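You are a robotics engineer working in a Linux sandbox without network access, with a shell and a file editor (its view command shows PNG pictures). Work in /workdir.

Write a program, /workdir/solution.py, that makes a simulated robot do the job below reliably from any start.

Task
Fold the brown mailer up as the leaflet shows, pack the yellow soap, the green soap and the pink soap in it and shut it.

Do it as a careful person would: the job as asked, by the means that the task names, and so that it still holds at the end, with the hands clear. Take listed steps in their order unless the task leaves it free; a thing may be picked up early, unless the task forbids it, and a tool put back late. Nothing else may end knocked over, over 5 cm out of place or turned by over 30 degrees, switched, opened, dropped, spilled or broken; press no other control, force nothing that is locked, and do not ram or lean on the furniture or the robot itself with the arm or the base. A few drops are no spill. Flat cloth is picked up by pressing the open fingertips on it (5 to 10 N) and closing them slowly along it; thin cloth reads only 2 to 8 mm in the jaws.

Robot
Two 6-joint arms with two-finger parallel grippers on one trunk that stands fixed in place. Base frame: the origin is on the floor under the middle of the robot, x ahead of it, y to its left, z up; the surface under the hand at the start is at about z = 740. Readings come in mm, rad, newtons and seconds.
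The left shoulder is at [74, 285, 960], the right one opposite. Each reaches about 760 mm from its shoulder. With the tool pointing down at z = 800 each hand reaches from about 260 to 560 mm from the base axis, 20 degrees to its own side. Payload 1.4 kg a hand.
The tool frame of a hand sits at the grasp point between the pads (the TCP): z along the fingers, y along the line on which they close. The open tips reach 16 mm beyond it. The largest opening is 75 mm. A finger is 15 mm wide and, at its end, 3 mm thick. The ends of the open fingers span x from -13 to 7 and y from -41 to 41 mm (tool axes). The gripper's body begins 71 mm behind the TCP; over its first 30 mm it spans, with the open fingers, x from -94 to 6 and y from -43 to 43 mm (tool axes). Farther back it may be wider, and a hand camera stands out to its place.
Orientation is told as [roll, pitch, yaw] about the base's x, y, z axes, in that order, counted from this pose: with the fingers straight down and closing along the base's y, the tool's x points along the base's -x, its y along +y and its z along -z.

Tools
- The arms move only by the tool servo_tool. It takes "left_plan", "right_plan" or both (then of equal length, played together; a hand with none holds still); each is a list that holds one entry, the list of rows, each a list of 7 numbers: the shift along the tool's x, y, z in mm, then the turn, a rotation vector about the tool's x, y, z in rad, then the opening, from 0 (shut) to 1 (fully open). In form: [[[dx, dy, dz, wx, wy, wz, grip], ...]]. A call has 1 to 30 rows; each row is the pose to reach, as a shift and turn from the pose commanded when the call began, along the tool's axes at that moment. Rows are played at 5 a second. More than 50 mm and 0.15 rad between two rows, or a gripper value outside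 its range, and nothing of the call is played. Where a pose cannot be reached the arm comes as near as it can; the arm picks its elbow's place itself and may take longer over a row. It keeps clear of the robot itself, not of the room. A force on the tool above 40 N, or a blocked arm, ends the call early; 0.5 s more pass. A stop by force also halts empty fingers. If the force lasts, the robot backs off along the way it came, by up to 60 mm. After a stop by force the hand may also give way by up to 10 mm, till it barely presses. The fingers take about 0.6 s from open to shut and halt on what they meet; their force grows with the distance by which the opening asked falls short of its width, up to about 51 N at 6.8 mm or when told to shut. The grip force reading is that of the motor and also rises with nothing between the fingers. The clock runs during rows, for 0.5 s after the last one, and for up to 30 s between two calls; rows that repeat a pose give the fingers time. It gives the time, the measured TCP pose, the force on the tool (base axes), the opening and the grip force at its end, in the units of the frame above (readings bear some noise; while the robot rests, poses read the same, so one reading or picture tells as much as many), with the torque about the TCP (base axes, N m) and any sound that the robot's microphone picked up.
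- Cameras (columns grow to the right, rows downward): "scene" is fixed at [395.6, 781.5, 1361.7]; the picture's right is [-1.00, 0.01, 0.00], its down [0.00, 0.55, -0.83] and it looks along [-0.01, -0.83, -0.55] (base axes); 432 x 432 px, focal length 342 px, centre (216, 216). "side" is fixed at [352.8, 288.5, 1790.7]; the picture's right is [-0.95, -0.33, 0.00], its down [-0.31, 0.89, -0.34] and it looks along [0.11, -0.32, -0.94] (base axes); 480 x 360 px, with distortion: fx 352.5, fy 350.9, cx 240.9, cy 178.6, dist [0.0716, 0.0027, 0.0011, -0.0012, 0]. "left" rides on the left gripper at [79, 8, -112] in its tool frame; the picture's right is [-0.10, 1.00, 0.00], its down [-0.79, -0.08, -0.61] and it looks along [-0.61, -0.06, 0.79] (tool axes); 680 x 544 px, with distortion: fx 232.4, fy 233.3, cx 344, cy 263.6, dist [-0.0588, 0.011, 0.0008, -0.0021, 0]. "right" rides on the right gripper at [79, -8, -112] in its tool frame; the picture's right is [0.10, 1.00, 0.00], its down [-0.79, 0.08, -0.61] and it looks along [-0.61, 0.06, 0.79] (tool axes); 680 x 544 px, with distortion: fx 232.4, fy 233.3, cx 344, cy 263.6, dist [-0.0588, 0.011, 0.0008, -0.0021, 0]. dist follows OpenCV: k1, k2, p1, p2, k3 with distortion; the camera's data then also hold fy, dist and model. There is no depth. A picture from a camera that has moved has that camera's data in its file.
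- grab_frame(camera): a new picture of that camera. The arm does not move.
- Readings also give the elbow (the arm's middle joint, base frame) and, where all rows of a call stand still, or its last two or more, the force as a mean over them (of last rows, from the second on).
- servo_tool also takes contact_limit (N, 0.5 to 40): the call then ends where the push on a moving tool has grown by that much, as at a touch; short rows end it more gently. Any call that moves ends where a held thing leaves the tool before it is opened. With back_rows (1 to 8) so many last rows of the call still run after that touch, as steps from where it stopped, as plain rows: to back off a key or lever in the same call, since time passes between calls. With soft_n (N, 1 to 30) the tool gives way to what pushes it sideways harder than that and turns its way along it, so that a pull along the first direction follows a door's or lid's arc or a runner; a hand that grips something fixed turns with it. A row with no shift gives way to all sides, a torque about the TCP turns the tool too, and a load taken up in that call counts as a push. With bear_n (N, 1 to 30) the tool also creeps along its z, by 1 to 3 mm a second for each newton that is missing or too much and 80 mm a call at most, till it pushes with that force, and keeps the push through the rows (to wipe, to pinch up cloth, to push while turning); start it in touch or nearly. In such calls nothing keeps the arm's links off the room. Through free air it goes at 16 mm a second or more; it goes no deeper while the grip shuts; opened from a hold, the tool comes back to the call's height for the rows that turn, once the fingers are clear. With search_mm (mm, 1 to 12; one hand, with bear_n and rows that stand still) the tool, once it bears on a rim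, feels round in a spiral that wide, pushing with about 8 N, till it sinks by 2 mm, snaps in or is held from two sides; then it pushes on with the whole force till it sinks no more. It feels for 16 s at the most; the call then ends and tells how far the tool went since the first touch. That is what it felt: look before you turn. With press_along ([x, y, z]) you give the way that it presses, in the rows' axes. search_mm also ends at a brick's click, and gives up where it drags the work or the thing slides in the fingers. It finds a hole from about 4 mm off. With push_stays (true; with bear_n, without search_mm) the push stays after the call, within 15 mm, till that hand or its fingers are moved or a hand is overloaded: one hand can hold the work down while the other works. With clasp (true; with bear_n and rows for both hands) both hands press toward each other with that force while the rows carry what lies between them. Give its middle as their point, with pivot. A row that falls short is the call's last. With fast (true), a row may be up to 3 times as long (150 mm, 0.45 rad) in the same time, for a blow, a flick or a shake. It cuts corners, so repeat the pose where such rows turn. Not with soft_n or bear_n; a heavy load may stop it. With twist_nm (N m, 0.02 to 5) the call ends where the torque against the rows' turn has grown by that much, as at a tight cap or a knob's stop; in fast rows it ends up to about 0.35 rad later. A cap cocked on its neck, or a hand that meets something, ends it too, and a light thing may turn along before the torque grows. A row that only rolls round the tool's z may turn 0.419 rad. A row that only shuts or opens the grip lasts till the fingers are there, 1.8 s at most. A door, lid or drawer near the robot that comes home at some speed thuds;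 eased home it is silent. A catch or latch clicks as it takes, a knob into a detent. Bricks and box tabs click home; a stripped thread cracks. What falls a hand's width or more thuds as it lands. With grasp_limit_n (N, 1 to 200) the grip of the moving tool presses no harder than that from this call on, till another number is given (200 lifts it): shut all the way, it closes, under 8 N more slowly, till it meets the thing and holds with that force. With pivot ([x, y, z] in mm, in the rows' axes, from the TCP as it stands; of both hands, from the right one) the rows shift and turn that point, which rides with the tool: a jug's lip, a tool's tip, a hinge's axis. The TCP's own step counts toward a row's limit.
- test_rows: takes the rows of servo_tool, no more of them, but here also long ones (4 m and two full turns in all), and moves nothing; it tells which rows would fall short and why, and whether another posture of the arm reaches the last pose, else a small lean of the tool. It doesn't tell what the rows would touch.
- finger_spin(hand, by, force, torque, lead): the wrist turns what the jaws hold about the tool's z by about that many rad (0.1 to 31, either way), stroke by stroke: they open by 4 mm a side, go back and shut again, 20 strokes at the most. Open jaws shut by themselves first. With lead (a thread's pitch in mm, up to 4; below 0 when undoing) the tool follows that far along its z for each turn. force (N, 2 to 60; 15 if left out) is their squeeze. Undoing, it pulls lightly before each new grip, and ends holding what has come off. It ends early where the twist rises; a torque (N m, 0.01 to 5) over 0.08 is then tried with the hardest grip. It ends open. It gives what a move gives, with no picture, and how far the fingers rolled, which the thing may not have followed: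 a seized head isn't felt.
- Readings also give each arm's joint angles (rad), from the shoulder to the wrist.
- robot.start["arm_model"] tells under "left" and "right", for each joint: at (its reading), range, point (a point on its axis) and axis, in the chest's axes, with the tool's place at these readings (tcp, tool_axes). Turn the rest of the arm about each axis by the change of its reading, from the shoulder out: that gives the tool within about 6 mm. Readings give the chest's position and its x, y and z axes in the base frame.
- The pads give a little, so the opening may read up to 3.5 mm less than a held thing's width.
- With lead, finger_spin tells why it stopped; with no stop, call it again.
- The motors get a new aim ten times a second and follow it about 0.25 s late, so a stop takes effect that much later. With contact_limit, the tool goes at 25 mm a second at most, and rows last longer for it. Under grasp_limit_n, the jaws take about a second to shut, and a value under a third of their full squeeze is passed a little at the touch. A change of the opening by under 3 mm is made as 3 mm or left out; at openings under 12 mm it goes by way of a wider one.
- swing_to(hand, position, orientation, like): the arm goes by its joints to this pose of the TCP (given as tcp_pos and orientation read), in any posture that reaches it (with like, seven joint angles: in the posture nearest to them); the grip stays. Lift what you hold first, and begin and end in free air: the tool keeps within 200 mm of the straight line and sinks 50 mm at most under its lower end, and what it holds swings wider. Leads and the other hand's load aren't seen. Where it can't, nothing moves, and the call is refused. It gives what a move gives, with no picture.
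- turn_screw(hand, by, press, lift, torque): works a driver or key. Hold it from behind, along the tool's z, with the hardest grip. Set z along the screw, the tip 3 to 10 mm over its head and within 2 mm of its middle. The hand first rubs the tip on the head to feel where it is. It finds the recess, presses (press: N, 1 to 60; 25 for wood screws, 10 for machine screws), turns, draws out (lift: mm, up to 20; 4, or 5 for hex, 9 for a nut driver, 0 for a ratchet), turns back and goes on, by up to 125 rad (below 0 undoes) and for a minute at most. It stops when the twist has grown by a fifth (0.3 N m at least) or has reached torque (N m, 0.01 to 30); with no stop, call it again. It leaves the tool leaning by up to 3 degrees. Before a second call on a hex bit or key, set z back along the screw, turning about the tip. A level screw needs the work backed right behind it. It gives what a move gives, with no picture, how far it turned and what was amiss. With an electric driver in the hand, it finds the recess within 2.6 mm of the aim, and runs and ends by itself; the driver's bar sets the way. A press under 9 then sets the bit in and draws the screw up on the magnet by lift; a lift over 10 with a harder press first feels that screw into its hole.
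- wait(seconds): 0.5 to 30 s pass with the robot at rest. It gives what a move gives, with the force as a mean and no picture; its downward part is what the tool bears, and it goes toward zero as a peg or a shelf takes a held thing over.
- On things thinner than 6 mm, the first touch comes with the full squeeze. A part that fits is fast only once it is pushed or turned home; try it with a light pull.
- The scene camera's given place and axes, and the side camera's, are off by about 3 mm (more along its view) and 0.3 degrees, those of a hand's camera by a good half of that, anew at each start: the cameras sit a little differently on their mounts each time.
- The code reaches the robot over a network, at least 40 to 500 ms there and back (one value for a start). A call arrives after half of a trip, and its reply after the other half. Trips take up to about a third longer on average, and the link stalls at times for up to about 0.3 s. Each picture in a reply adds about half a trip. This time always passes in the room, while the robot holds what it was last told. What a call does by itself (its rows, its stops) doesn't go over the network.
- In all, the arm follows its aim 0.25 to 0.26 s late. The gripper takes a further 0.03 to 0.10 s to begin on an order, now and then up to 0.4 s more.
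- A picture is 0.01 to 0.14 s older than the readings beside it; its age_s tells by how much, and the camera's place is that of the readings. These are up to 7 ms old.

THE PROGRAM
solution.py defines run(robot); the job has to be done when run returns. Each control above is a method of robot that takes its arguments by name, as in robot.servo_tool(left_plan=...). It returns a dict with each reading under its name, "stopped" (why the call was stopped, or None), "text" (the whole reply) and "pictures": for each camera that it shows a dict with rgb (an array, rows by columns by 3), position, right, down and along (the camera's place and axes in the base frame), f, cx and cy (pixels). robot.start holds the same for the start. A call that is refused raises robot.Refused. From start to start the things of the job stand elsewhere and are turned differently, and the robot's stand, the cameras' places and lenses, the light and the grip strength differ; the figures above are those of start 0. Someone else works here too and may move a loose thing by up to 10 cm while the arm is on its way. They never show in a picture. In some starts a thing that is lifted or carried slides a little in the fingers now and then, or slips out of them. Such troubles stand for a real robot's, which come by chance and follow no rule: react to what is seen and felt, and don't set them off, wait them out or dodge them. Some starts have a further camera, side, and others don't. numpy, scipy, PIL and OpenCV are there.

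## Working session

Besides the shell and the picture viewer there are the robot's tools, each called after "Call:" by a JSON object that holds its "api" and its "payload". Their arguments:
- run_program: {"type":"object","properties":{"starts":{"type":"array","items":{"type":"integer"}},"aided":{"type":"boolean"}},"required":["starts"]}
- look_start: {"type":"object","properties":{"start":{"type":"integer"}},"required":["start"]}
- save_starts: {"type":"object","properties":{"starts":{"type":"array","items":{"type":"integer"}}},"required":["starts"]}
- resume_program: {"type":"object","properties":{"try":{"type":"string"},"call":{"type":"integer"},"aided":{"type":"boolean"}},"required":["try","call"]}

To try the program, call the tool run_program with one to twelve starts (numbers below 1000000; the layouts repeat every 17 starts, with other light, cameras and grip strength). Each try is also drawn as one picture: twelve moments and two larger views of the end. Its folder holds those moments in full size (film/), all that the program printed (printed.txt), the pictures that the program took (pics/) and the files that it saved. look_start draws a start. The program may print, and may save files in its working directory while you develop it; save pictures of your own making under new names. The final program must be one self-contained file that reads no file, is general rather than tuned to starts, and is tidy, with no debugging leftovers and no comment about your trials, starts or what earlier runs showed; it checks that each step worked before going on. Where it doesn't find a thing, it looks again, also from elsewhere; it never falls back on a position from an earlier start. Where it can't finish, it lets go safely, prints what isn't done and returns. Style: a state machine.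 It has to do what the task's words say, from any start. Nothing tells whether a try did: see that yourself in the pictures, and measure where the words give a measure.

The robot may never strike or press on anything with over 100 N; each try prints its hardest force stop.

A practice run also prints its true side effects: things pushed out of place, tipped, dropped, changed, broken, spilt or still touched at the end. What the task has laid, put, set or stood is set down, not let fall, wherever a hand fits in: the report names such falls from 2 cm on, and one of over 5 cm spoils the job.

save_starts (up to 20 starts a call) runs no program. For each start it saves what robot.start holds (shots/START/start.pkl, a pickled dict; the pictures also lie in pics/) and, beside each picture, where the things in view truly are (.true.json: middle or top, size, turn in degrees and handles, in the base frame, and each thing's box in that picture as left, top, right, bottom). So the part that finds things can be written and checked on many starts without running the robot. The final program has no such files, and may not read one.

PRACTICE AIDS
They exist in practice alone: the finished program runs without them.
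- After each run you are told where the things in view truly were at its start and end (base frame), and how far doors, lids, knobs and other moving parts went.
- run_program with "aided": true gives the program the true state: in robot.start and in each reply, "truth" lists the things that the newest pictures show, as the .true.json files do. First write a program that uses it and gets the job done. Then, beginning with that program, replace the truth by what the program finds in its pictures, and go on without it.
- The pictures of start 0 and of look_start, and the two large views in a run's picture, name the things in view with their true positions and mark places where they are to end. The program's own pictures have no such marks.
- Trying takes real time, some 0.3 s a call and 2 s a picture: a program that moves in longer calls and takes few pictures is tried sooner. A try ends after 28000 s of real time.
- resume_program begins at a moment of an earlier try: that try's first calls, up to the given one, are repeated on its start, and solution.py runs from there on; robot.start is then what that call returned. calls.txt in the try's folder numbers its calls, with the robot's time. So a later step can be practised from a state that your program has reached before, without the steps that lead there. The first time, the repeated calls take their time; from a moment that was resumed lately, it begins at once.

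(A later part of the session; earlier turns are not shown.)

```bash
cd /workdir; cat src/p2_mailer.py; cat dev/track.py
```

```text
# ------------------------------------------------------------------------------- the mailer's model
# The mailer's frame has its origin in the middle of the floor panel, x to the right and y toward the lid.

HALF = 1.5  # half the card's thickness
WALL_Y = 51.5  # where the front and back walls are hinged
EAR_X = 95.0
LID_LENGTH = 99.3
WALL_HEIGHT = 63.3


def blank_panels():
    """Each panel of the flat blank: its parent, a point on its crease, the crease's axis and its outline."""
    def whole(half):
        return half + [(-x, y) for x, y in reversed(half)]

    tuck = [(83, 214.1), (83, 251), (81.3, 259.4), (76.6, 266.6), (69.4, 271.3), (61, 273)]
    front = [(95, -51.5), (95, -115.5), (12, -115.5), (10, -109), (5, -104.8)]
    ear = [(95, 55.5), (139, 55.5), (143.2, 60), (143.2, 97), (117.5, 111.5), (95, 112.8)]
    wing = [(86.5, 117.7), (95, 118.7), (103, 121.3), (112, 126.5), (122, 135), (132, 147), (141, 160),
            (141, 189.5), (86.5, 209)]
    panels = {'floor': (None, (0, 0), (0, 0), whole([(98.3, -51.5), (98.3, 51.5)])),
              'front': ('floor', (0, -51.5), (-1, 0), whole(front)),
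              'back': ('floor', (0, 51.5), (1, 0), whole([(95, 51.5), (95, 114.8)])),
              'lid': ('back', (0, 114.8), (1, 0), whole([(86.5, 114.8), (86.5, 214.1)])),
              'tuck': ('lid', (0, 214.1), (1, 0), whole(tuck))}
    for side in (LEFT, RIGHT):
        strips = {'outer': [(98.3, 53.4), (161.3, 53.4)], 'top': [(161.3, 49.4), (168.1, 49.2)],
                  'inner': [(168.1, 49.2), (230.5, 46.6)]}
        flaps = [('front_ear', 'front', [(x, -y) for x, y in ear]), ('back_ear', 'back', ear), ('wing', 'lid', wing)]
        flaps += [(name, parent, strips[name] + [(x, -y) for x, y in reversed(strips[name])])
                  for name, parent in (('outer', 'floor'), ('top', ('outer', side)), ('inner', ('top', side)))]
        for name, parent, outline in flaps:
            panels[name, side] = (parent, (side * outline[0][0], 0), (0, -side), [(side * x, y) for x, y in outline])
    return panels


PANELS = blank_panels()
INDEX = {name: i for i, name in enumerate(PANELS)}
PARENT = [INDEX.get(panel[0], -1) for panel in PANELS.values()]
PIVOT = np.array([(*panel[1], 0) for panel in PANELS.values()], float)
AXIS = np.array([(*panel[2], 0) for panel in PANELS.values()], float)
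OUTLINE = [np.array([(x, y, 0) for x, y in panel[3]], float) for panel in PANELS.values()]
COUNT = len(PANELS)


def carried_by():
    """A table that tells whether crease j moves panel i."""
    table = np.eye(COUNT, dtype=bool)
    for i in range(1, COUNT):
        table[i] |= table[PARENT[i]]
    return table


def panel_atlas():
    """The panel's number at each half millimetre of the flat blank, and 255 beside it."""
    atlas = np.full((840, 1000), 255, np.uint8)
    for i, outline in enumerate(OUTLINE):
        cv2.fillPoly(atlas, [np.round((outline[:, :2] + (250, 130)) * 32).astype(np.int32)], i, shift=4)
    return atlas


MOVES, ATLAS = carried_by(), panel_atlas()


def panel_at(points):
    column = np.clip(np.round((points[..., 0] + 250) * 2), 0, 999).astype(int)
    row = np.clip(np.round((points[..., 1] + 130) * 2), 0, 839).astype(int)
    return ATLAS[row, column]


def rim_samples(step=4.0):
    """Points along the panels' rims: place, outward normal, panel, and the panel beyond (the same at a cut edge)."""
    rows = []
    for i, outline in enumerate(OUTLINE):
        for a, b in zip(outline, np.roll(outline, -1, 0)):
            n = max(1, round(norm(b - a) / step))
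            out = np.cross(unit(b - a), EZ)
            if panel_at((a + b) / 2 - out) != i:
                out = -out
            for t in (np.arange(n) + 0.5) / n:
                point = a + t * (b - a)
                j = int(panel_at(point + 1.2 * out))
                if j != PARENT[i]:
                    rows.append((*point, *out, i, j if j != 255 and PARENT[j] == i else i))
    for side in BOTH:  # the slots in the floor that take the tabs
        for y in (-7, -2.4, 2.4, 7):
            rows += [(side * 89.2, y, 0, side, 0, 0, 0, 0), (side * 94.2, y, 0, -side, 0, 0, 0, 0)]
    rows = np.array(rows)
    return rows[:, :3], rows[:, 3:6], rows[:, 6].astype(int), rows[:, 7].astype(int)


RIM_POINT, RIM_OUT, RIM_PANEL, RIM_NEXT = rim_samples()


def panel_frames(place, angles):
    """For each panel, the pose that takes it from the flat blank to where it is."""
    frames = [place]
    for i in range(1, COUNT):
        frames.append(frames[PARENT[i]] @ about(PIVOT[i], AXIS[i], angles[i]))
    return np.array(frames)


def cast(frames, eye, points):
    """Where each ray from the eye through a point meets each panel (1 at the point, inf for a miss)."""
    R = frames[:, :3, :3]
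    origin = np.einsum('kji,kj->ki', R, eye - frames[:, :3, 3])
    ray = (points - eye) @ R
    t = -origin[:, None, 2] / np.where(np.abs(ray[..., 2]) < 1e-9, 1e-9, ray[..., 2])
    hit = panel_at(origin[:, None] + t[..., None] * ray) == np.arange(COUNT)[:, None]
    return np.where(hit & (t > 0), t, np.inf)


def on_table(x, y, yaw=-90.0, z=TABLE + HALF):
    return pose(turn(EZ, yaw), (x, y, z))


from model import *
from scipy.ndimage import gaussian_filter1d
NH = len(NAMES)

class View:
    """A picture, with the grippers masked out; fix is the world-frame correction of the camera's pose."""
    def __init__(s, cam, hands, own=None, fix=None):
        s.cam, s.own = cam, own
        s.img = cv2.GaussianBlur(cam.rgb.astype(np.float32), (0, 0), 0.6)
        s.fix = np.eye(4) if fix is None else fix.copy()
        s.centre = hands[own][0][:3, 3] if own else cam.p
        block = np.zeros(cam.rgb.shape[:2], np.uint8)
        for h, (T, width, fix_h) in hands.items():
            parts = hand_parts(width)
            layer = np.zeros_like(block)
            for part in (parts[:-1] if h == own else parts):
                P = apply(T if h == own else inv(s.fix) @ fix_h @ T, part)
                P = P[(P - cam.p) @ cam.R[:, 2] > 5]
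                if len(P) > 2:
                    cv2.fillConvexPoly(layer, cv2.convexHull(np.clip(cam.project(P), -2000, 3000).astype(np.int32)), 1)
            block |= cv2.dilate(layer, np.ones((5, 5), np.uint8))
        s.block = block
    def eye(s): return apply(s.fix, s.cam.p)
    def project(s, P): return s.cam.project(apply(inv(s.fix), P))
    def colours(s, uv):
        uv = uv.astype(np.float32)
        return (cv2.remap(s.img, uv[..., 0], uv[..., 1], cv2.INTER_LINEAR, borderMode=cv2.BORDER_REPLICATE),
                cv2.remap(s.block, uv[..., 0], uv[..., 1], cv2.INTER_NEAREST, borderMode=cv2.BORDER_CONSTANT, borderValue=1))

def rim(view, F):
    """The cut edges that the camera should see: sample numbers, places on the near face, picture places and normals."""
    k = np.nonzero(RIM_HINGE == 0)[0]
    eye = view.eye(); G = F[RIM_PANEL[k]]
    P = np.einsum('nij,nj->ni', G[:, :3, :3], RIM_P[k]) + G[:, :3, 3]
    out = np.einsum('nij,nj->ni', G[:, :3, :3], RIM_OUT[k]); nz = G[:, :3, 2]
    sight = eye - P; dist = np.linalg.norm(sight, axis=1); sight /= dist[:, None]
    face = (nz * sight).sum(1)
    P = P + nz * (HALF * np.sign(face))[:, None]
    hits = cast(F, eye, P); hits[RIM_PANEL[k], np.arange(len(k))] = np.inf
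    uv = view.project(P)
    tg = view.project(P + np.cross(nz, out)) - uv
    scale = np.linalg.norm(tg, axis=1)
    n = np.c_[tg[:, 1], -tg[:, 0]] / np.maximum(scale, 1e-6)[:, None]
    n *= np.sign(((view.project(P + out) - uv) * n).sum(1))[:, None]
    H, W = view.block.shape
    ahead = -sight @ (view.fix[:3, :3] @ view.cam.R[:, 2])
    ok = (hits.min(0) > 1 - 1.0 / dist) & (np.abs(face) > 0.12) & (ahead > 0.4) & (scale > 0.12)
    ok &= (uv[:, 0] > 3) & (uv[:, 0] < W - 4) & (uv[:, 1] > 3) & (uv[:, 1] < H - 4)
    beyond = cast(F, eye, P + 5 * out); beyond[RIM_PANEL[k], np.arange(len(k))] = np.inf
    on_card = np.isfinite(beyond.min(0)) | (RIM_PANEL[k] == 0)
    cut_seen = (out * sight).sum(1) * view.cam.f[0] / dist * 2 * HALF > 0.8
    return k[ok], P[ok], uv[ok], n[ok], on_card[ok], cut_seen[ok], scale[ok]

def find_edges(view, F, reach):
    k, P, uv, n, on_card, cut_seen, scale = rim(view, F)
    if len(k) == 0: return None
    s = np.arange(-reach - 4, reach + 4.01, 0.5)
    line = uv[:, None] + n[:, None] * s[None, :, None]
    tg = np.c_[-n[:, 1], n[:, 0]][:, None] * np.clip(scale, 0.6, 2)[:, None, None]
    C, blocked = view.colours(line)
    C = (C + view.colours(line + tg)[0] + view.colours(line - tg)[0]) / 3
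    inside, outside = C[:, 3:-13], C[:, 13:-3]
    warm = lambda c: (c[..., 0] - c[..., 2]) / (c[..., 0] + c[..., 2] + 20)
    level = np.maximum(inside[..., 0], outside[..., 0]) + 25
    drop = -2 * gaussian_filter1d(C[..., 0] - 0.35 * C[..., 2], 1.2, axis=1, order=1)[:, 8:-8] / level
    is_card = np.clip((warm(inside) - 0.03) / 0.08, 0, 1)
    to_mat = np.clip((0.02 - np.minimum(warm(outside), warm(C[:, 16:]))) / 0.08, 0, 1)
    score = np.where(on_card[:, None], np.where(cut_seen[:, None], drop, np.abs(drop) * 0.7), np.maximum(drop, 0) * (0.4 + 1.6 * to_mat)) * is_card
    free = cv2.dilate(blocked, np.ones((1, 9), np.uint8))[:, 8:-8] == 0
    s = s[8:-8]
    peak = np.zeros_like(free); peak[:, 1:-1] = (score[:, 1:-1] >= score[:, :-2]) & (score[:, 1:-1] > score[:, 2:])
    score = np.where(free & peak & (score > 0.02), np.sqrt(np.clip(score / 0.15, 0, 1)), 0)
    best = np.argsort(-score, axis=1)[:, :4]
    return dict(k=k, P=P, uv=uv, n=n, off=s[best], w=np.take_along_axis(score, best, 1), seen=free[:, len(s) // 2])

def shift(x, centre): return pose(rotv(x[3:]), centre + x[:3] - rotv(x[3:]) @ centre)

def fit(views, T, ang, box_sd, ang_sd, cam_sd, reaches=(16, 10, 6, 4, 3)):
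    """Fits the box's pose, its hinges and the cameras to the edges; each sd is that of the prior (0: fixed)."""
    sd = np.r_[box_sd, ang_sd, np.concatenate(cam_sd)].astype(float)
    free = sd > 0
    x = np.zeros(len(sd)); T0, ang0, fix0 = T.copy(), np.array(ang, float), [v.fix.copy() for v in views]
    for reach in reaches:
        F = frames(T, ang)
        axes = np.einsum('kij,kj->ki', F[:, :3, :3], AXIS); piv = np.einsum('kij,kj->ki', F[:, :3, :3], PIVOT) + F[:, :3, 3]
        Js, offs, ws, found = [], [], [], []
        for i, v in enumerate(views):
            e = find_edges(v, F, reach); found.append(e)
            if e is None: continue
            P, n = e['P'], e['n']
            g = np.stack([((v.project(P + 0.1 * a) - e['uv']) * n).sum(1) * 10 for a in np.eye(3)], 1)
            J = np.zeros((len(P), len(sd)))
            J[:, :3], J[:, 3:6] = g, np.cross(P - T[:3, 3], g)
            J[:, 6:6 + NH] = np.einsum('nki,ki->nk', np.cross(P[:, None] - piv, g[:, None]), axes) * MOVES[RIM_PANEL[e['k']]]
            c = 6 + NH + 6 * i
            J[:, c:c + 3], J[:, c + 3:c + 6] = -g, -np.cross(P - apply(v.fix, v.centre), g)
            Js.append(J); offs.append(e['off']); ws.append(e['w'])
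        if not Js: break
        J, off, w = np.vstack(Js)[:, free], np.vstack(offs), np.vstack(ws)
        d = np.zeros(free.sum()); prior = 1 / sd[free] ** 2
        for width in np.geomspace(reach * 0.7, max(0.8, reach * 0.2), 6):
            r = off - (J @ d)[:, None]
            like = w * np.exp(-0.5 * (r / width) ** 2)
            share = like / (like.sum(1, keepdims=True) + 0.15) * w
            tot = share.sum(1); aim = (share * off).sum(1) / (tot + 1e-9)
            wt = tot / (4 * max(1.0, width / 2) ** 2)
            Hs = (J * wt[:, None]).T @ J + np.diag(prior)
            d = np.linalg.solve(Hs, J.T @ (wt * aim) - prior * x[free])
        x[free] += d
        T = shift(x[:6], T0[:3, 3]) @ T0; ang = ang0 + x[6:6 + NH]
        for i, v in enumerate(views):
            v.fix = shift(x[6 + NH + 6 * i:][:6], apply(fix0[i], v.centre)) @ fix0[i]
    post = np.zeros(len(sd))
    if Js: post[free] = np.sqrt(np.diag(np.linalg.inv(Hs)))
    F = frames(T, ang); hit, seen = np.zeros((len(views), NH)), np.zeros((len(views), NH))
    for i, v in enumerate(views):
        e = find_edges(v, F, 3)
        if e is None: continue
        good = (e['w'] * (np.abs(e['off']) <= 1.5)).max(1)
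        np.add.at(hit[i], RIM_PANEL[e['k']], good * e['seen']); np.add.at(seen[i], RIM_PANEL[e['k']], e['seen'])
    return dict(T=T, ang=ang, sd=post, hit=hit, seen=seen, x=x)

def nominal_mount(h):
    s = 1 if h == 'left' else -1
    U, _, V = np.linalg.svd(np.array([[-0.0977 * s, -0.787, -0.6092], [0.9952, -0.0771 * s, -0.0598 * s], [0, -0.6122, 0.7907]]))
    return pose(U @ V, (79, 8 * s, -112))

def find_mount(h, cam, width):
    """Where the hand camera sits on its gripper, from the outline of the open fingers; and the share of it seen."""
    zo, zi = np.arange(12, -45, -4.0), np.arange(10, -22, -4.0)
    yo = np.interp(-zo, [-12, 8, 12, 44], [2.88, 6.45, 7.25, 20.66])
    xi = vec(-9.2, -12.9, -16.3, -19.1, -21.7, -24.1, -26.5, -29.4)
    P, D, G = [], [], []
    for s in (-1, 1):
        y = s * width / 2 - 0.2
        for z, t, dt in zip(zo, yo, np.gradient(yo, zo)): P.append((6.8, y + s * t, z)); D.append((0, s, 0)); G.append((0, s * dt, 1))
        for z, x in zip(zi, xi): P.append((x, y, z)); D.append((-1, 0, 0)); G.append((0.8, 0, 1))
        for _ in range(2): P.append((6.3, y + s * 1.1, 15.4)); D.append((0, 0, 1)); G.append((0, 1, 0))
    P, D, G = np.array(P), np.array(D), np.array(G)
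    N = nominal_mount(h); cam = cam.placed(N); img = cam.rgb.astype(np.float32).sum(2); x = np.zeros(3)
    for reach in (7, 4, 2):
        cam.p = N[:3, 3] + x
        uv = cam.project(P); t = cam.project(P + 0.5 * G) - uv
        n = np.c_[t[:, 1], -t[:, 0]] / np.linalg.norm(t, axis=1)[:, None]
        n *= np.sign(((cam.project(P + 0.1 * D) - uv) * n).sum(1))[:, None]
        s = np.arange(-reach - 2, reach + 2.01, 0.1)
        L = (uv[:, None] + n[:, None] * s[None, :, None]).astype(np.float32)
        rise = gaussian_filter1d(cv2.remap(img, L[..., 0], L[..., 1], cv2.INTER_LINEAR), 7, axis=1, order=1)[:, 20:-20] * 10
        off, w = s[20:-20][rise.argmax(1)], np.clip(rise.max(1) / 40, 0, 1) ** 2
        J = -np.stack([((cam.project(P + 0.1 * a) - uv) * n).sum(1) * 10 for a in np.eye(3)], 1)
        d = np.zeros(3)
        for soft in (3, 2, 1, 0.5, 0.5):
            ww = w / (1 + ((off - J @ d) / soft) ** 2)
            d = np.linalg.solve((J * ww[:, None]).T @ J + 0.02 * np.eye(3), J.T @ (ww * off) - 0.02 * x)
        x += d
    return pose(N[:3, :3], N[:3, 3] + x), ww.mean()
```

```bash
cd /workdir; cat dev/see.py; cat dev/dbg.py
```

```text
from track import *
from scipy.optimize import least_squares
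TABLE = 740.0
SOAP = vec(42, 64, 17)
HUES = {'yellow': (34, 75), 'green': (95, 172), 'pink': (305, 368)}

def tints(rgb):
    """Per pixel: how blue it is (the mat is above 0), its hue and its saturation."""
    c = cv2.GaussianBlur(rgb.astype(np.float32), (0, 0), 0.7)
    hsv = cv2.cvtColor(c / 255, cv2.COLOR_RGB2HSV)
    total = c[..., 0] + c[..., 2] + 12
    blue = np.minimum(c[..., 2] - c[..., 0] - 0.07 * total, 2 * (c[..., 2] - c[..., 1]) + 0.06 * total) / total
    return blue, hsv[..., 0], hsv[..., 1] * (hsv[..., 2] > 0.1)

def find_blank(views):
    """The flat blank's pose from any pictures of the table, and how well it fits (1 at best)."""
    cell = 4.0
    gx, gy = np.meshgrid(np.arange(-100, 1000, cell), np.arange(-600, 600, cell), indexing='ij')
    P = np.stack([gx, gy, np.full(gx.shape, TABLE + 2)], -1)
    card, mat = np.zeros(gx.shape, np.float32), np.zeros(gx.shape, np.float32)
    for v in views:
        blue, hue, sat = tints(v.cam.rgb)
        uv = v.project(P).astype(np.float32)
        ahead = (P - v.eye()) @ v.cam.R[:, 2] > 0.45 * np.linalg.norm(P - v.eye(), axis=-1)
        top = lambda m: cv2.remap((m & (v.block == 0)).astype(np.float32), uv[..., 0], uv[..., 1], cv2.INTER_LINEAR) * ahead
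        card += top((hue > 15) & (hue < 62) & (sat > 0.2)); mat += top(blue > 0)
    total = np.maximum(card + mat, 1)
    card, mat = card / total, mat / total
    r = np.arange(-78, 79) * cell
    Q = np.stack([*np.meshgrid(r, r, indexing='ij'), np.zeros((len(r), len(r)))], -1)
    best = (-1, None)
    for yaw in rad(np.arange(0, 360, 4)):
        inside = (panel_at(Q @ rotv(EZ * yaw)) != 255).astype(np.float32)
        ring = cv2.dilate(inside, np.ones((9, 9))) - inside
        score = cv2.filter2D(card - 2 * mat, -1, inside / inside.sum(), borderType=cv2.BORDER_CONSTANT)
        score += cv2.filter2D(mat - card, -1, ring / ring.sum(), borderType=cv2.BORDER_CONSTANT)
        i = np.unravel_index(score.argmax(), score.shape)
        if score[i] / 2 > best[0]: best = (score[i] / 2, pose(rotv(EZ * yaw), (gx[i], gy[i], TABLE + HALF)))
    return best[1], float(best[0])

SOAP_CORNERS = np.array([(x, y, z) for x in (-0.5, 0.5) for y in (-0.5, 0.5) for z in (0, 1)]) * SOAP

def fit_soap(view, outline, loose):
    """The soap's pose (origin under its middle) that fits these outline points, and the misfit in mm."""
    rays = view.cam.rays(outline); flat = (rays @ view.cam.R)[:, :2]
    on_top = apply(view.fix, view.cam.on_plane(outline, TABLE + 10))
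    middle = (on_top.max(0) + on_top.min(0)) / 2
    far = np.linalg.norm(middle - view.eye())
    to_cam = inv(view.fix @ pose(view.cam.R, view.cam.p))
    place = lambda x: pose(rotv(vec(*x[4:], 0) * 0.02) @ rotv(EZ * x[2]), (x[0], x[1], TABLE + x[3] * 6))
    def misfit(x):
        C = apply(to_cam @ place(x), SOAP_CORNERS)
        E = ConvexHull(C[:, :2] / C[:, 2:]).equations
        return np.r_[(flat @ E[:, :2].T + E[:, 2]).max(1) * far, x[3:] * (2 if loose else 40)]
    fits = [least_squares(misfit, [*middle[:2], a, 0, 0, 0], loss='soft_l1', x_scale=[1, 1, .03, .2, .5, .5], max_nfev=25) for a in (0, 1.05, 2.1)]
    best = min(fits, key=lambda f: f.cost)
    return place(best.x), float(np.percentile(np.abs(best.fun[:-3]), 80))

def find_soaps(view, names=HUES):
    """Soaps that lie free on the mat: colour -> (pose, misfit in mm)."""
    blue, hue, sat = tints(view.cam.rgb)
    thing = cv2.morphologyEx(((blue <= 0) & (view.block == 0)).astype(np.uint8), cv2.MORPH_OPEN, np.ones((3, 3), np.uint8))
    count, label, stats, centres = cv2.connectedComponentsWithStats(thing, connectivity=4)
    hidden = cv2.dilate(np.pad(view.block[1:-1, 1:-1], 1, constant_values=1), np.ones((5, 5), np.uint8))
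    found = {}
    for i in range(1, count):
        if stats[i, 4] < 30: continue
        ray = view.fix[:3, :3] @ unit(view.cam.rays(centres[i])[0])
        if ray[2] > -0.25: continue
        depth = (TABLE + 10 - view.eye()[2]) / ray[2] * (ray @ view.fix[:3, :3] @ view.cam.R[:, 2])
        area = stats[i, 4] * (depth / view.cam.f[0]) ** 2
        if not 900 < area < 9000: continue
        blob = label == i; h = hue[blob & (sat > 0.3)]
        share = {n: ((h - HUES[n][0]) % 360 < HUES[n][1] - HUES[n][0]).sum() / stats[i, 4] for n in HUES}
        name = max(share, key=lambda n: share[n] * (0.3 if n == 'yellow' else 1))
        if share[name] < 0.1 or name not in names: continue
        rim = max(cv2.findContours(blob.astype(np.uint8), cv2.RETR_EXTERNAL, cv2.CHAIN_APPROX_NONE)[0], key=len)[:, 0]
        free = rim[hidden[rim[:, 1], rim[:, 0]] == 0]
        if len(free) < 0.6 * len(rim): continue
        T, misfit = fit_soap(view, free[::max(1, len(free) // 80)].astype(float), view.own is not None)
        if misfit < 1.5 + depth / 250 and misfit < found.get(name, (0, 99))[1]: found[name] = (T, misfit)
    return found
from track import *
from PIL import Image
import pickle
TN={'front wall':'front','back wall':'back','lid':'lid','tuck flap':'tuck'}
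for s,k in (('left','L'),('right','R')):
    for a,b in (('front ear','fear'),('back ear','bear'),('lid wing','wing'),('outer wall','outer'),('wall top','top'),('inner wall','inner')): TN[s+' '+a]=b+k
def log(*a):
    with open('log.txt','a') as f: print(*a,file=f)
np.set_printoptions(precision=1,suppress=True,linewidth=200)
def true_state(truth,ang=None):
    ang=np.zeros(NH) if ang is None else ang.copy()
    for n,t in truth.items():
        if n in TN: ang[IDX[TN[n]]]=rad(t['now'])
    m=truth.get('brown mailer')
    T=None if m is None else pose(rotv(EZ*rad(m['yaw'])),m['centre'][:2]+[741.5 if m["centre"][2]<743 else m["centre"][2]])
    return T,ang
def tstr(truth):
    m=truth.get('brown mailer')
    return (f"box({m['centre'][0]:.0f},{m['centre'][1]:.0f},{m['centre'][2]:.0f},{m['yaw']:.0f}) tilt={m['tilt']} " if m else '')+' '.join(f"{TN[n]}={t['now']:.0f}" for n,t in sorted(truth.items(),key=lambda a:IDX.get(TN.get(a[0]),0)) if n in TN)
def astr(ang): return ' '.join(f'{n}={deg(a):.0f}' for n,a in zip(NAMES[1:],ang[1:]))
def overlay(v,T,ang,z=2):
    im=cv2.resize((255*(v.cam.rgb/255.)**.8).astype(np.uint8),None,fx=z,fy=z,interpolation=cv2.INTER_CUBIC)
    e=find_edges(v,frames(T,ang),3)
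    if e is not None:
        good=(e['w']*(np.abs(e['off'])<=1.5)).max(1)
        for p,g,s in zip(e['uv'],good,e['seen']):
            if s: cv2.circle(im,tuple(np.round((p+.5)*z-.5).astype(int).tolist()),1,(0,255,0) if g>0.3 else (255,0,0),-1)
    return im
def imsave(p,i): Image.fromarray(i).save(p)
```

```bash
cd /workdir; cat dev/lab.py; cat dev/job.py; cat dev/model.py | sed -n 55,95p
```

```text
from dbg import *
TIP=vec(1.5,0,18)
def tipose(p,z=(0,0,-1),x=(0,-1,0),tip=TIP):
    T=tool(p,z,x); T[:3,3]-=T[:3,:3]@tip; return T
def lean(az,tilt):
    """tool z that points down, tilted by tilt degrees toward azimuth az (box frame, 0=+X, 90=+Y)"""
    return vec(np.sin(rad(tilt))*np.cos(rad(az)),np.sin(rad(tilt))*np.sin(rad(az)),-np.cos(rad(tilt)))
class Lab(Rig):
    def __init__(s,robot):
        s.ang=np.zeros(NH); s.M=None; s.n=0; s.calls=0; s.rec=[]
        super().__init__(robot); s.fix={h:np.eye(4) for h in SIDES}; s.sag={h:np.eye(4) for h in SIDES}; s.shots=[]; s.mount={h:nominal_mount(h) for h in SIDES}
    def take(s,r):
        super().take(r); s.calls+=1
        for line in r['text'].split('\n'):
            if not line.startswith(('stops so','left_','right_','time_s','chest','taken','left joints allow','right joints allow')) or 'short' in line: log('   >',line)
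        if 'hand out of reach' in r['text'] and s.calls>1 and getattr(s,'strict',1): raise SystemExit
        if 'truth' in r:
            T,s.ang=true_state(s.truth,s.ang)
            if T is not None: s.M=T
        return r
    def rows(s,plans,**kw):
        r=super().rows(plans,**kw)
        if 'left_joint angles' in r:
            s.rec.append(dict(cmd=dict(s.cmd),kw=kw,moved=list(plans),**{k:v for k,v in r.items() if k not in ('truth','pictures')})); pickle.dump(s.rec,open('rec.pkl','wb'))
        return r
    def dump(s,name):
        pickle.dump((s.cmd,s.grip,s.fix,s.ang,s.M,s.mount,s.calls,s.sag),open(f'/workdir/dev/st_{name}.pkl','wb')); log('DUMP',name,'call',s.calls-1+getattr(s,'c0',0))
    def load(s,name): s.mleft=s.mright=1; s.cmd,s.grip,s.fix,s.ang,s.M,s.mount,s.calls,s.sag=pickle.load(open(f'/workdir/dev/st_{name}.pkl','rb'))
    def W(s,h,T): return [s.W(h,t) for t in T] if isinstance(T,list) else s.sagged(h,inv(s.fix[h])@s.M@T)
    def sagged(s,h,T): return pose(s.sag[h][:3,:3]@T[:3,:3],T[:3,3]+s.sag[h][:3,3])
    def settle(s,h): T=s.tcp(h); s.sag[h]=pose(s.cmd[h][:3,:3]@T[:3,:3].T,s.cmd[h][:3,3]-T[:3,3])
    def where(s,h,tip=TIP): return apply(inv(s.M)@s.fix[h]@s.tcp(h),tip)
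    def hands(s): return {h:(s.tcp(h),s.width(h),s.fix[h]) for h in SIDES}
    def to(s,h,T,**k):
        G=s.W(h,T)
        for t in (G if isinstance(G,list) else [G]):
            if arm_ik(h,t)[1]<0: log('  unreachable',h,apply(inv(s.M),t[:3,3]),arm_ik(h,t))
        r=s.go(h,G,**k)
        return r
    def view(s,name):
        c=s.snap(name)
        if name in SIDES:
            if s.width(name)>74 and not getattr(s,'m'+name,0):
                m,q=find_mount(name,c,s.width(name)); log('  mount',name,m[:3,3],round(q,2))
                if q>.6: s.mount[name]=m; setattr(s,'m'+name,1)
            c=c.placed(s.tcp(name)@s.mount[name])
        return View(c,s.hands(),name if name in SIDES else None,s.fix.get(name))
    def calib(s,h,big=False):
        v=s.view(h)
        r=fit([v],s.M,s.ang,np.zeros(6),np.zeros(NH),[[5,5,5,.06,.06,.06] if big else [3,3,3,.025,.025,.025]],(24,16,10,6,4,3) if big else (12,8,5,3))
        s.fix[h]=v.fix
        log('  calib',h,r['x'][-6:-3],deg(r['x'][-3:]),'hit',r['hit'].sum().round(),'/',r['seen'].sum())
        s.keep(v); return v
    def keep(s,v):
        imsave(f'v{s.n:02d}.png',overlay(v,s.M,s.ang,1)); s.n+=1
    def pic(s,*names):
        for n in names: s.keep(s.view(n))
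    def say(s,tag,*hs):
        log(tag,' '.join(f"{h[0]}:{s.where(h)} F{s.M[:3,:3].T@s.force(h)} w{s.width(h):.1f}" for h in hs),'|',tstr(s.truth))
    def pin(s,h,p,z=(0,0,-1),x=(0,-1,0),n=8):
        s.to(h,tipose([p[0],p[1],6],z,x),grip=0)
        kw={} 
        r=s.rows({h:[(s.cmd[h],0)]*8},bear_n=n,push_stays=True,press_along=(s.cmd[h][:3,:3].T@vec(0,0,-1)).tolist())
        s.cmd[h]=s.tcp(h)
        return r
    def ts(s): return ' '.join(x for x in tstr(s.truth).split() if not x.endswith('=0') and not x.endswith('=-0'))
    def rep(s,tag,h,tip=TIP):
        s.calib(h); log(tag,h[0],s.where(h,tip),'F',s.M[:3,:3].T@s.force(h),'w',s.width(h),s.ts())
    def park(s,h):
        sg=1 if h=='left' else -1
        s.go(h,tool([300,330*sg,960],x=(-1,0,0)),step=45)
M0=pose(rotv(EZ*rad(-105)),(371,-9,741.5))
def check(L,R,wl=0,wr=30,M=M0):
    A=arm_balls('left',M@L,wl); print('L',deg(arm_ik('left',M@L)[1]),[(round(deg(arm_ik('right',M@r)[1])),round(balls_gap(A,arm_balls('right',M@r,wr))),round(body_gap(arm_balls('right',M@r,wr)))) for r in R])
from lab import *
HAND={1:'right',-1:'left'}
def side(s,T):
    """A pose that was laid out for the right hand, mirrored for the left if s<0."""
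    if isinstance(T,list): return [side(s,t) for t in T]
    return T if s>0 else np.diag([-1.,1,1,1])@T@np.diag([1.,-1,1,1])
def up(T,dz,dx=0,dy=0): return pose(None,(dx,dy,dz))@T
FWD=(0,-1,0); OUT=(1,0,0)
def pad(w): return vec(1.5,-w/2,18)       # tip of the outer finger of the right hand, camera to the front
class Job(Lab):
    def __init__(s,robot):
        super().__init__(robot); s.data=[]; s.dry=type(robot).__name__=='Fake'
        if s.dry: robot.job=s
    def mv(s,sd,T,grip=None,step=45,turn=0.14,**k):
        return s.to(HAND[sd],side(sd,T),grip=None if grip is None else grip/75,step=step,turn=turn,**k)
    def here(s,sd):
        h=HAND[sd]; T=s.cmd[h]; S=s.sag[h]
        return side(sd,inv(s.M)@s.fix[h]@pose(S[:3,:3].T@T[:3,:3],T[:3,3]-S[:3,3]))
    def push(s,sd,T,F,tip=TIP):
        """Laid-out pose -> the pose to ask for so that the tool pushes with F there."""
        m=vec(sd,1,1)
        return side(sd,inv(s.M)@leaning(HAND[sd],s.M@side(sd,T),s.M[:3,:3]@(m*F),vec(1,sd,1)*tip))
    def real(s,sd): return side(sd,inv(s.M)@s.fix[HAND[sd]]@s.tcp(HAND[sd]))
    def expect(s,**k):
        if s.dry:
            for n,v in k.items(): s.ang[[IDX[m] for m in ([n] if n in IDX else [n+'L',n+'R'])]]=rad(v)
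    def note(s,tag):
        if s.dry: s.robot.tag=tag
        else: log(f"== {tag} t={s.last['time_s']:.0f} call={s.calls-1}")
    def look(s,sd,tag='',big=False,tip=TIP,free=False):
        if s.dry: return
        h=HAND[sd]
        if free: s.settle(h)
        v=s.view(h); before=s.fix[h].copy()
        r=fit([v],s.M,s.ang,np.zeros(6),np.zeros(NH),[[5,5,5,.06,.06,.06] if big else [3,3,3,.025,.025,.025]],(24,16,10,6,4,3) if big else (12,8,5,3))
        s.fix[h]=v.fix; s.keep(v)
        pickle.dump(dict(h=h,cam=v.cam,hands=s.hands(),before=before,M=s.M,ang=s.ang,truth=s.truth,tag=tag),open(f'd{s.n-1:02d}.pkl','wb'))
        log(f'v{s.n-1:02d}',tag,h[0],apply(s.real(sd),tip),'F',s.M[:3,:3].T@s.force(h),f'w{s.width(h):.0f}',f"hit{r['hit'].sum()/max(1,r['seen'].sum()):.2f}",'d',np.linalg.norm(r['x'][-6:-3]).round(1),*(['sag',s.sag[h][:3,3]] if free else []),s.ts())
    def stay(s,t):
        if not s.dry: s.wait(t)
    # ---- holding
    def pinpose(s,x,y,tilt=30): return tipose([x,y,1.5],lean(180,tilt),OUT,vec(5,0,17))
    def pin(s,sd,x,y,w=60,depth=11,tilt=30,via=[]):
        T=s.pinpose(x,y,tilt)
        s.mv(sd,via+[up(T,14)],grip=w)
        s.mv(sd,up(T,-depth),step=9)
    def unpin(s,sd,dz=16): return [up(s.real(sd),dz)]
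    def drag(s,sd,goal):
        """The hand is pinning lightly: slide the blank to goal."""
        h=HAND[sd]; want=goal@inv(s.M)@s.fix[h]@s.tcp(h); want=inv(s.fix[h])@want
        press=s.cmd[h][2,3]-s.tcp(h)[2,3]
        s.go(h,up(want,press),step=20,turn=0.08)
        if s.dry: s.M=goal
    # ---- walls
    def pry(s,sd,y,hinge_x=95,L=48.2,to=54,name=None):
        P=lambda x,z: tipose([x,y,z],lean(180,10),FWD,pad(30))
        x0=hinge_x+L
        s.mv(sd,P(x0+5,25),grip=30); s.look(sd,'pry',tip=pad(30))
        s.mv(sd,[P(x0+4,4),P(x0+4,-4),P(x0-15,-4)],step=7)
        s.mv(sd,[P(hinge_x+(L-16)*np.cos(rad(a)),(L-3.5)*np.sin(rad(a))-1) for a in np.arange(0,to+1,4.5)],step=8)
        s.look(sd,'pried',tip=pad(30))
        s.mv(sd,up(s.real(sd),8,22))
    def rod(s,e,a,x,r=45,off=0,tilt=56,az=180):
        p=apply(hinge((0,e*51.5,0),e*EX,rad(a)),(x,e*(51.5+r),-off))
        return tipose(p,lean(az,tilt),FWD)
    def overfold(s,sd,e,to=146,via=[]):
        w='back' if e>0 else 'front'; s.note(w+' over')
        R=lambda a,x,r=45,off=6: s.rod(e,a,x,r=r,off=off,az=180 if e>0 else np.interp(a,[50,130],[180,150]))
        s.mv(sd,via+[R(28,170,34)],grip=0); s.look(sd,'rod')
        s.mv(sd,[R(28,110,34),R(33,84,34),R(55,80,36),R(75,78,40)]+[R(a,76) for a in np.linspace(95,to,5)],step=14)
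        s.expect(**{w:to}); s.look(sd,w+' over'); s.stay(5)
        s.mv(sd,[R(a,76) for a in np.arange(to,74,-15)]+[R(72,180,off=10)],step=25); s.expect(**{w:88}); s.look(sd,w+' set')
    def start(s):
        s.note('start')
        s.rows({h:s.path(h,tool([300,sg*300,940]),step=45) for h,sg in (('left',1),('right',-1))})
        s.mv(-1,up(s.pinpose(0,0),90)); s.look(-1,'first',True)
        s.pin(-1,0,0,75,5)
        s.drag(-1,pose(rotv(EZ*rad(-90)),(s.M[0,3]-5,10,741.5))); s.look(-1,'dragged',True)
    def back1(s):
        s.note('back1')
        s.pin(-1,60,70,via=s.unpin(-1)); s.look(-1,'pinned')
        s.mv(1,tipose([150,72,90],x=FWD)); s.look(1,'first',True)
        s.pry(1,72); s.expect(bearR=20)
        s.pin(-1,70,-15,50,via=s.unpin(-1),tilt=35)
    def lift(s,sd,e):
        w='back' if e>0 else 'front'; ear=w[0]+'earR'; s.note(w+' lift')
        R=lambda *a,**k: s.rod(e,*a,r=30 if e>0 else 40,**k)
        s.mv(sd,[up(R(0,165),25)],grip=0); s.look(sd,'rod')
        s.mv(sd,[R(0,155,off=-2),R(0,104,off=-2)],step=12); s.expect(**{ear:35})
        s.mv(sd,[R(a,x,off=o) for a,x,o in ((12,98,0),(25,88,3),(40,80,5),(55,78,7),(70,78,8),(85,78,8))],step=12)
        s.expect(**{w:80,ear:15}); s.look(sd,w+' up'); s.stay(2)
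        s.mv(sd,[R(85,170,off=12)]); s.expect(**{w:43}); s.look(sd,w+' set')
    def outward(s):
        s.note('outward')
        if s.M[0,3]<350:
            s.mv(-1,up(s.here(-1),6))
            s.drag(-1,pose(rotv(EZ*rad(-90)),(358,10,741.5))); s.look(-1,'dragged',True)
    def front1(s):
        s.note('front1')
        s.pin(-1,60,-70,via=s.unpin(-1))
        s.mv(1,[tipose([175,0,50],lean(180,30),FWD)])
        s.pry(1,-72); s.expect(fearR=20)
        s.pin(-1,70,10,50,via=s.unpin(-1),tilt=35)
    def walls2(s):
        s.note('walls2')
        s.pin(-1,200,0,75,via=s.unpin(-1,25),depth=13); s.look(-1,'pin2')
        s.overfold(1,1,via=[s.rod(1,0,195,r=-60,off=-35),s.rod(1,28,195,34)]); s.overfold(1,-1,via=[s.rod(1,40,195),s.rod(-1,28,195,34)])
    # ---- two hands
    def both(s,fn,grip=None,step=45,turn=0.14,hands=(1,-1),hold=0,**k):
        G={}
        for sd in hands:
            T=fn(sd) if callable(fn) else fn
            G[HAND[sd]]=s.W(HAND[sd],side(sd,T if isinstance(T,list) else [T]))
        return s.both_w(G,grip,step,turn,hold,**k)
    def both_w(s,G,grip=None,step=45,turn=0.14,hold=0,**k):
        plans={h:[] for h in G}; A={h:s.cmd[h] for h in G}; g0={h:s.grip[h] for h in G}
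        for i in range(len(next(iter(G.values())))):
            n=max(1,*[int(np.ceil(max(gap(A[h],G[h][i])[0]/step,gap(A[h],G[h][i])[1]/turn)-1e-6)) for h in G])
            for h in G:
                if arm_ik(h,G[h][i])[1]<0: log('  unreachable',h,i,G[h][i][:3,3])
                if isinstance(grip,list): gs=np.linspace(g0[h],grip[i]/75,n+1)[1:]; g0[h]=gs[-1]
                else: gs=[s.grip[h] if grip is None else grip/75]*n
                plans[h]+=[(between(A[h],G[h][i],(j+1)/n),gs[j]) for j in range(n)]; A[h]=G[h][i]
        return s.rows({h:p+[p[-1]]*hold for h,p in plans.items()},**k)
    def looks(s,*a,**k):
        for sd in (1,-1): s.look(sd,*a,**k)
    def travel(s,fn,grip=None,hands=(1,-1),**k):
        G={HAND[sd]:s.W(HAND[sd],side(sd,fn(sd) if callable(fn) else fn)) for sd in hands}
        return s.rows({h:s.path(h,turn_through(h,s.cmd[h],T),None if grip is None else grip/75,45,.14) for h,T in G.items()},**k)
            for t in (np.arange(n) + 0.5) / n:
                p = a + t * (b - a); j = int(panel_at(p + 1.2 * o))
                if j == 255 or (PARENT[j] != i and PARENT[i] != j): out.append((*p, *o, i, 0))
                elif PARENT[j] == i: out.append((*p, *o, i, j))
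    for s in (-1, 1):
        for y in (-7, -2.4, 2.4, 7):
            out += [(s * 89.2, y, 0, s, 0, 0, 0, 0), (s * 94.2, y, 0, -s, 0, 0, 0, 0)]
        out += [(s * 91.7, 11, 0, 0, -1, 0, 0, 0), (s * 91.7, -11, 0, 0, 1, 0, 0, 0)]
    out = np.array(out)
    return out[:, :3], out[:, 3:6], out[:, 6].astype(int), out[:, 7].astype(int)
RIM_P, RIM_OUT, RIM_PANEL, RIM_HINGE = _samples()

def frames(T, ang):
    F = [T]
    for i in range(1, len(NAMES)):
        F.append(F[PARENT[i]] @ hinge(PIVOT[i], AXIS[i], ang[i]))
    return np.array(F)

def cast(F, eye, P):
    """For rays from eye through P: the nearest panel met (-1: none) and where (1 = at P)."""
    R, t = F[:, :3, :3], F[:, :3, 3]
    e = np.einsum('kji,kj->ki', R, eye - t)
    d = np.einsum('kji,nj->kni', R, P - eye)
    s = -e[:, None, 2] / np.where(np.abs(d[..., 2]) < 1e-9, 1e-9, d[..., 2])
    hit = (panel_at(e[:, None] + s[..., None] * d) == np.arange(len(F))[:, None]) & (s > 0)
    return np.where(hit, s, np.inf)

def hand_parts(width):
    """Convex pieces of a gripper, as corner points in its tool frame."""
    box = lambda x, y, z: np.array([(a, b, c) for a in x for b in y for c in z], float)
    ring = lambda r, z: np.array([(-44 + r * np.cos(a), r * np.sin(a), c) for a in np.arange(12) * np.pi / 6 for c in z])
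    parts = []
    for s in (-1, 1):
        w = s * width / 2
        neck = box((-25.5, 6.8), (w, w + 7.2 * s), [-12])
        parts.append(np.vstack([box((-3.5, 6.5), (w, w + 2.2 * s), [16.5]), box((-13, 6.6), (w, w + 4 * s), [6]), neck]))
        parts.append(np.vstack([neck, box((-55, 7), (w, w + 22 * s), [-47]), box((-62, 7), (w, w + 24 * s), [-60])]))
        parts.append(np.vstack([box((-55, -50), (w, w + 20 * s), [-46]), box((-94, -50), (w, w + 22 * s), (-58, -72))]))
        parts.append(box((-94, 7), (w - 30 * s, w + 25 * s), (-59, -73)))
    parts += [box((-94, 7), (-44, 44), (-72, -92)), ring(31, (-92, -215)), box((-20, 90), (-14, 14), (-124, -100))]
    return parts
```

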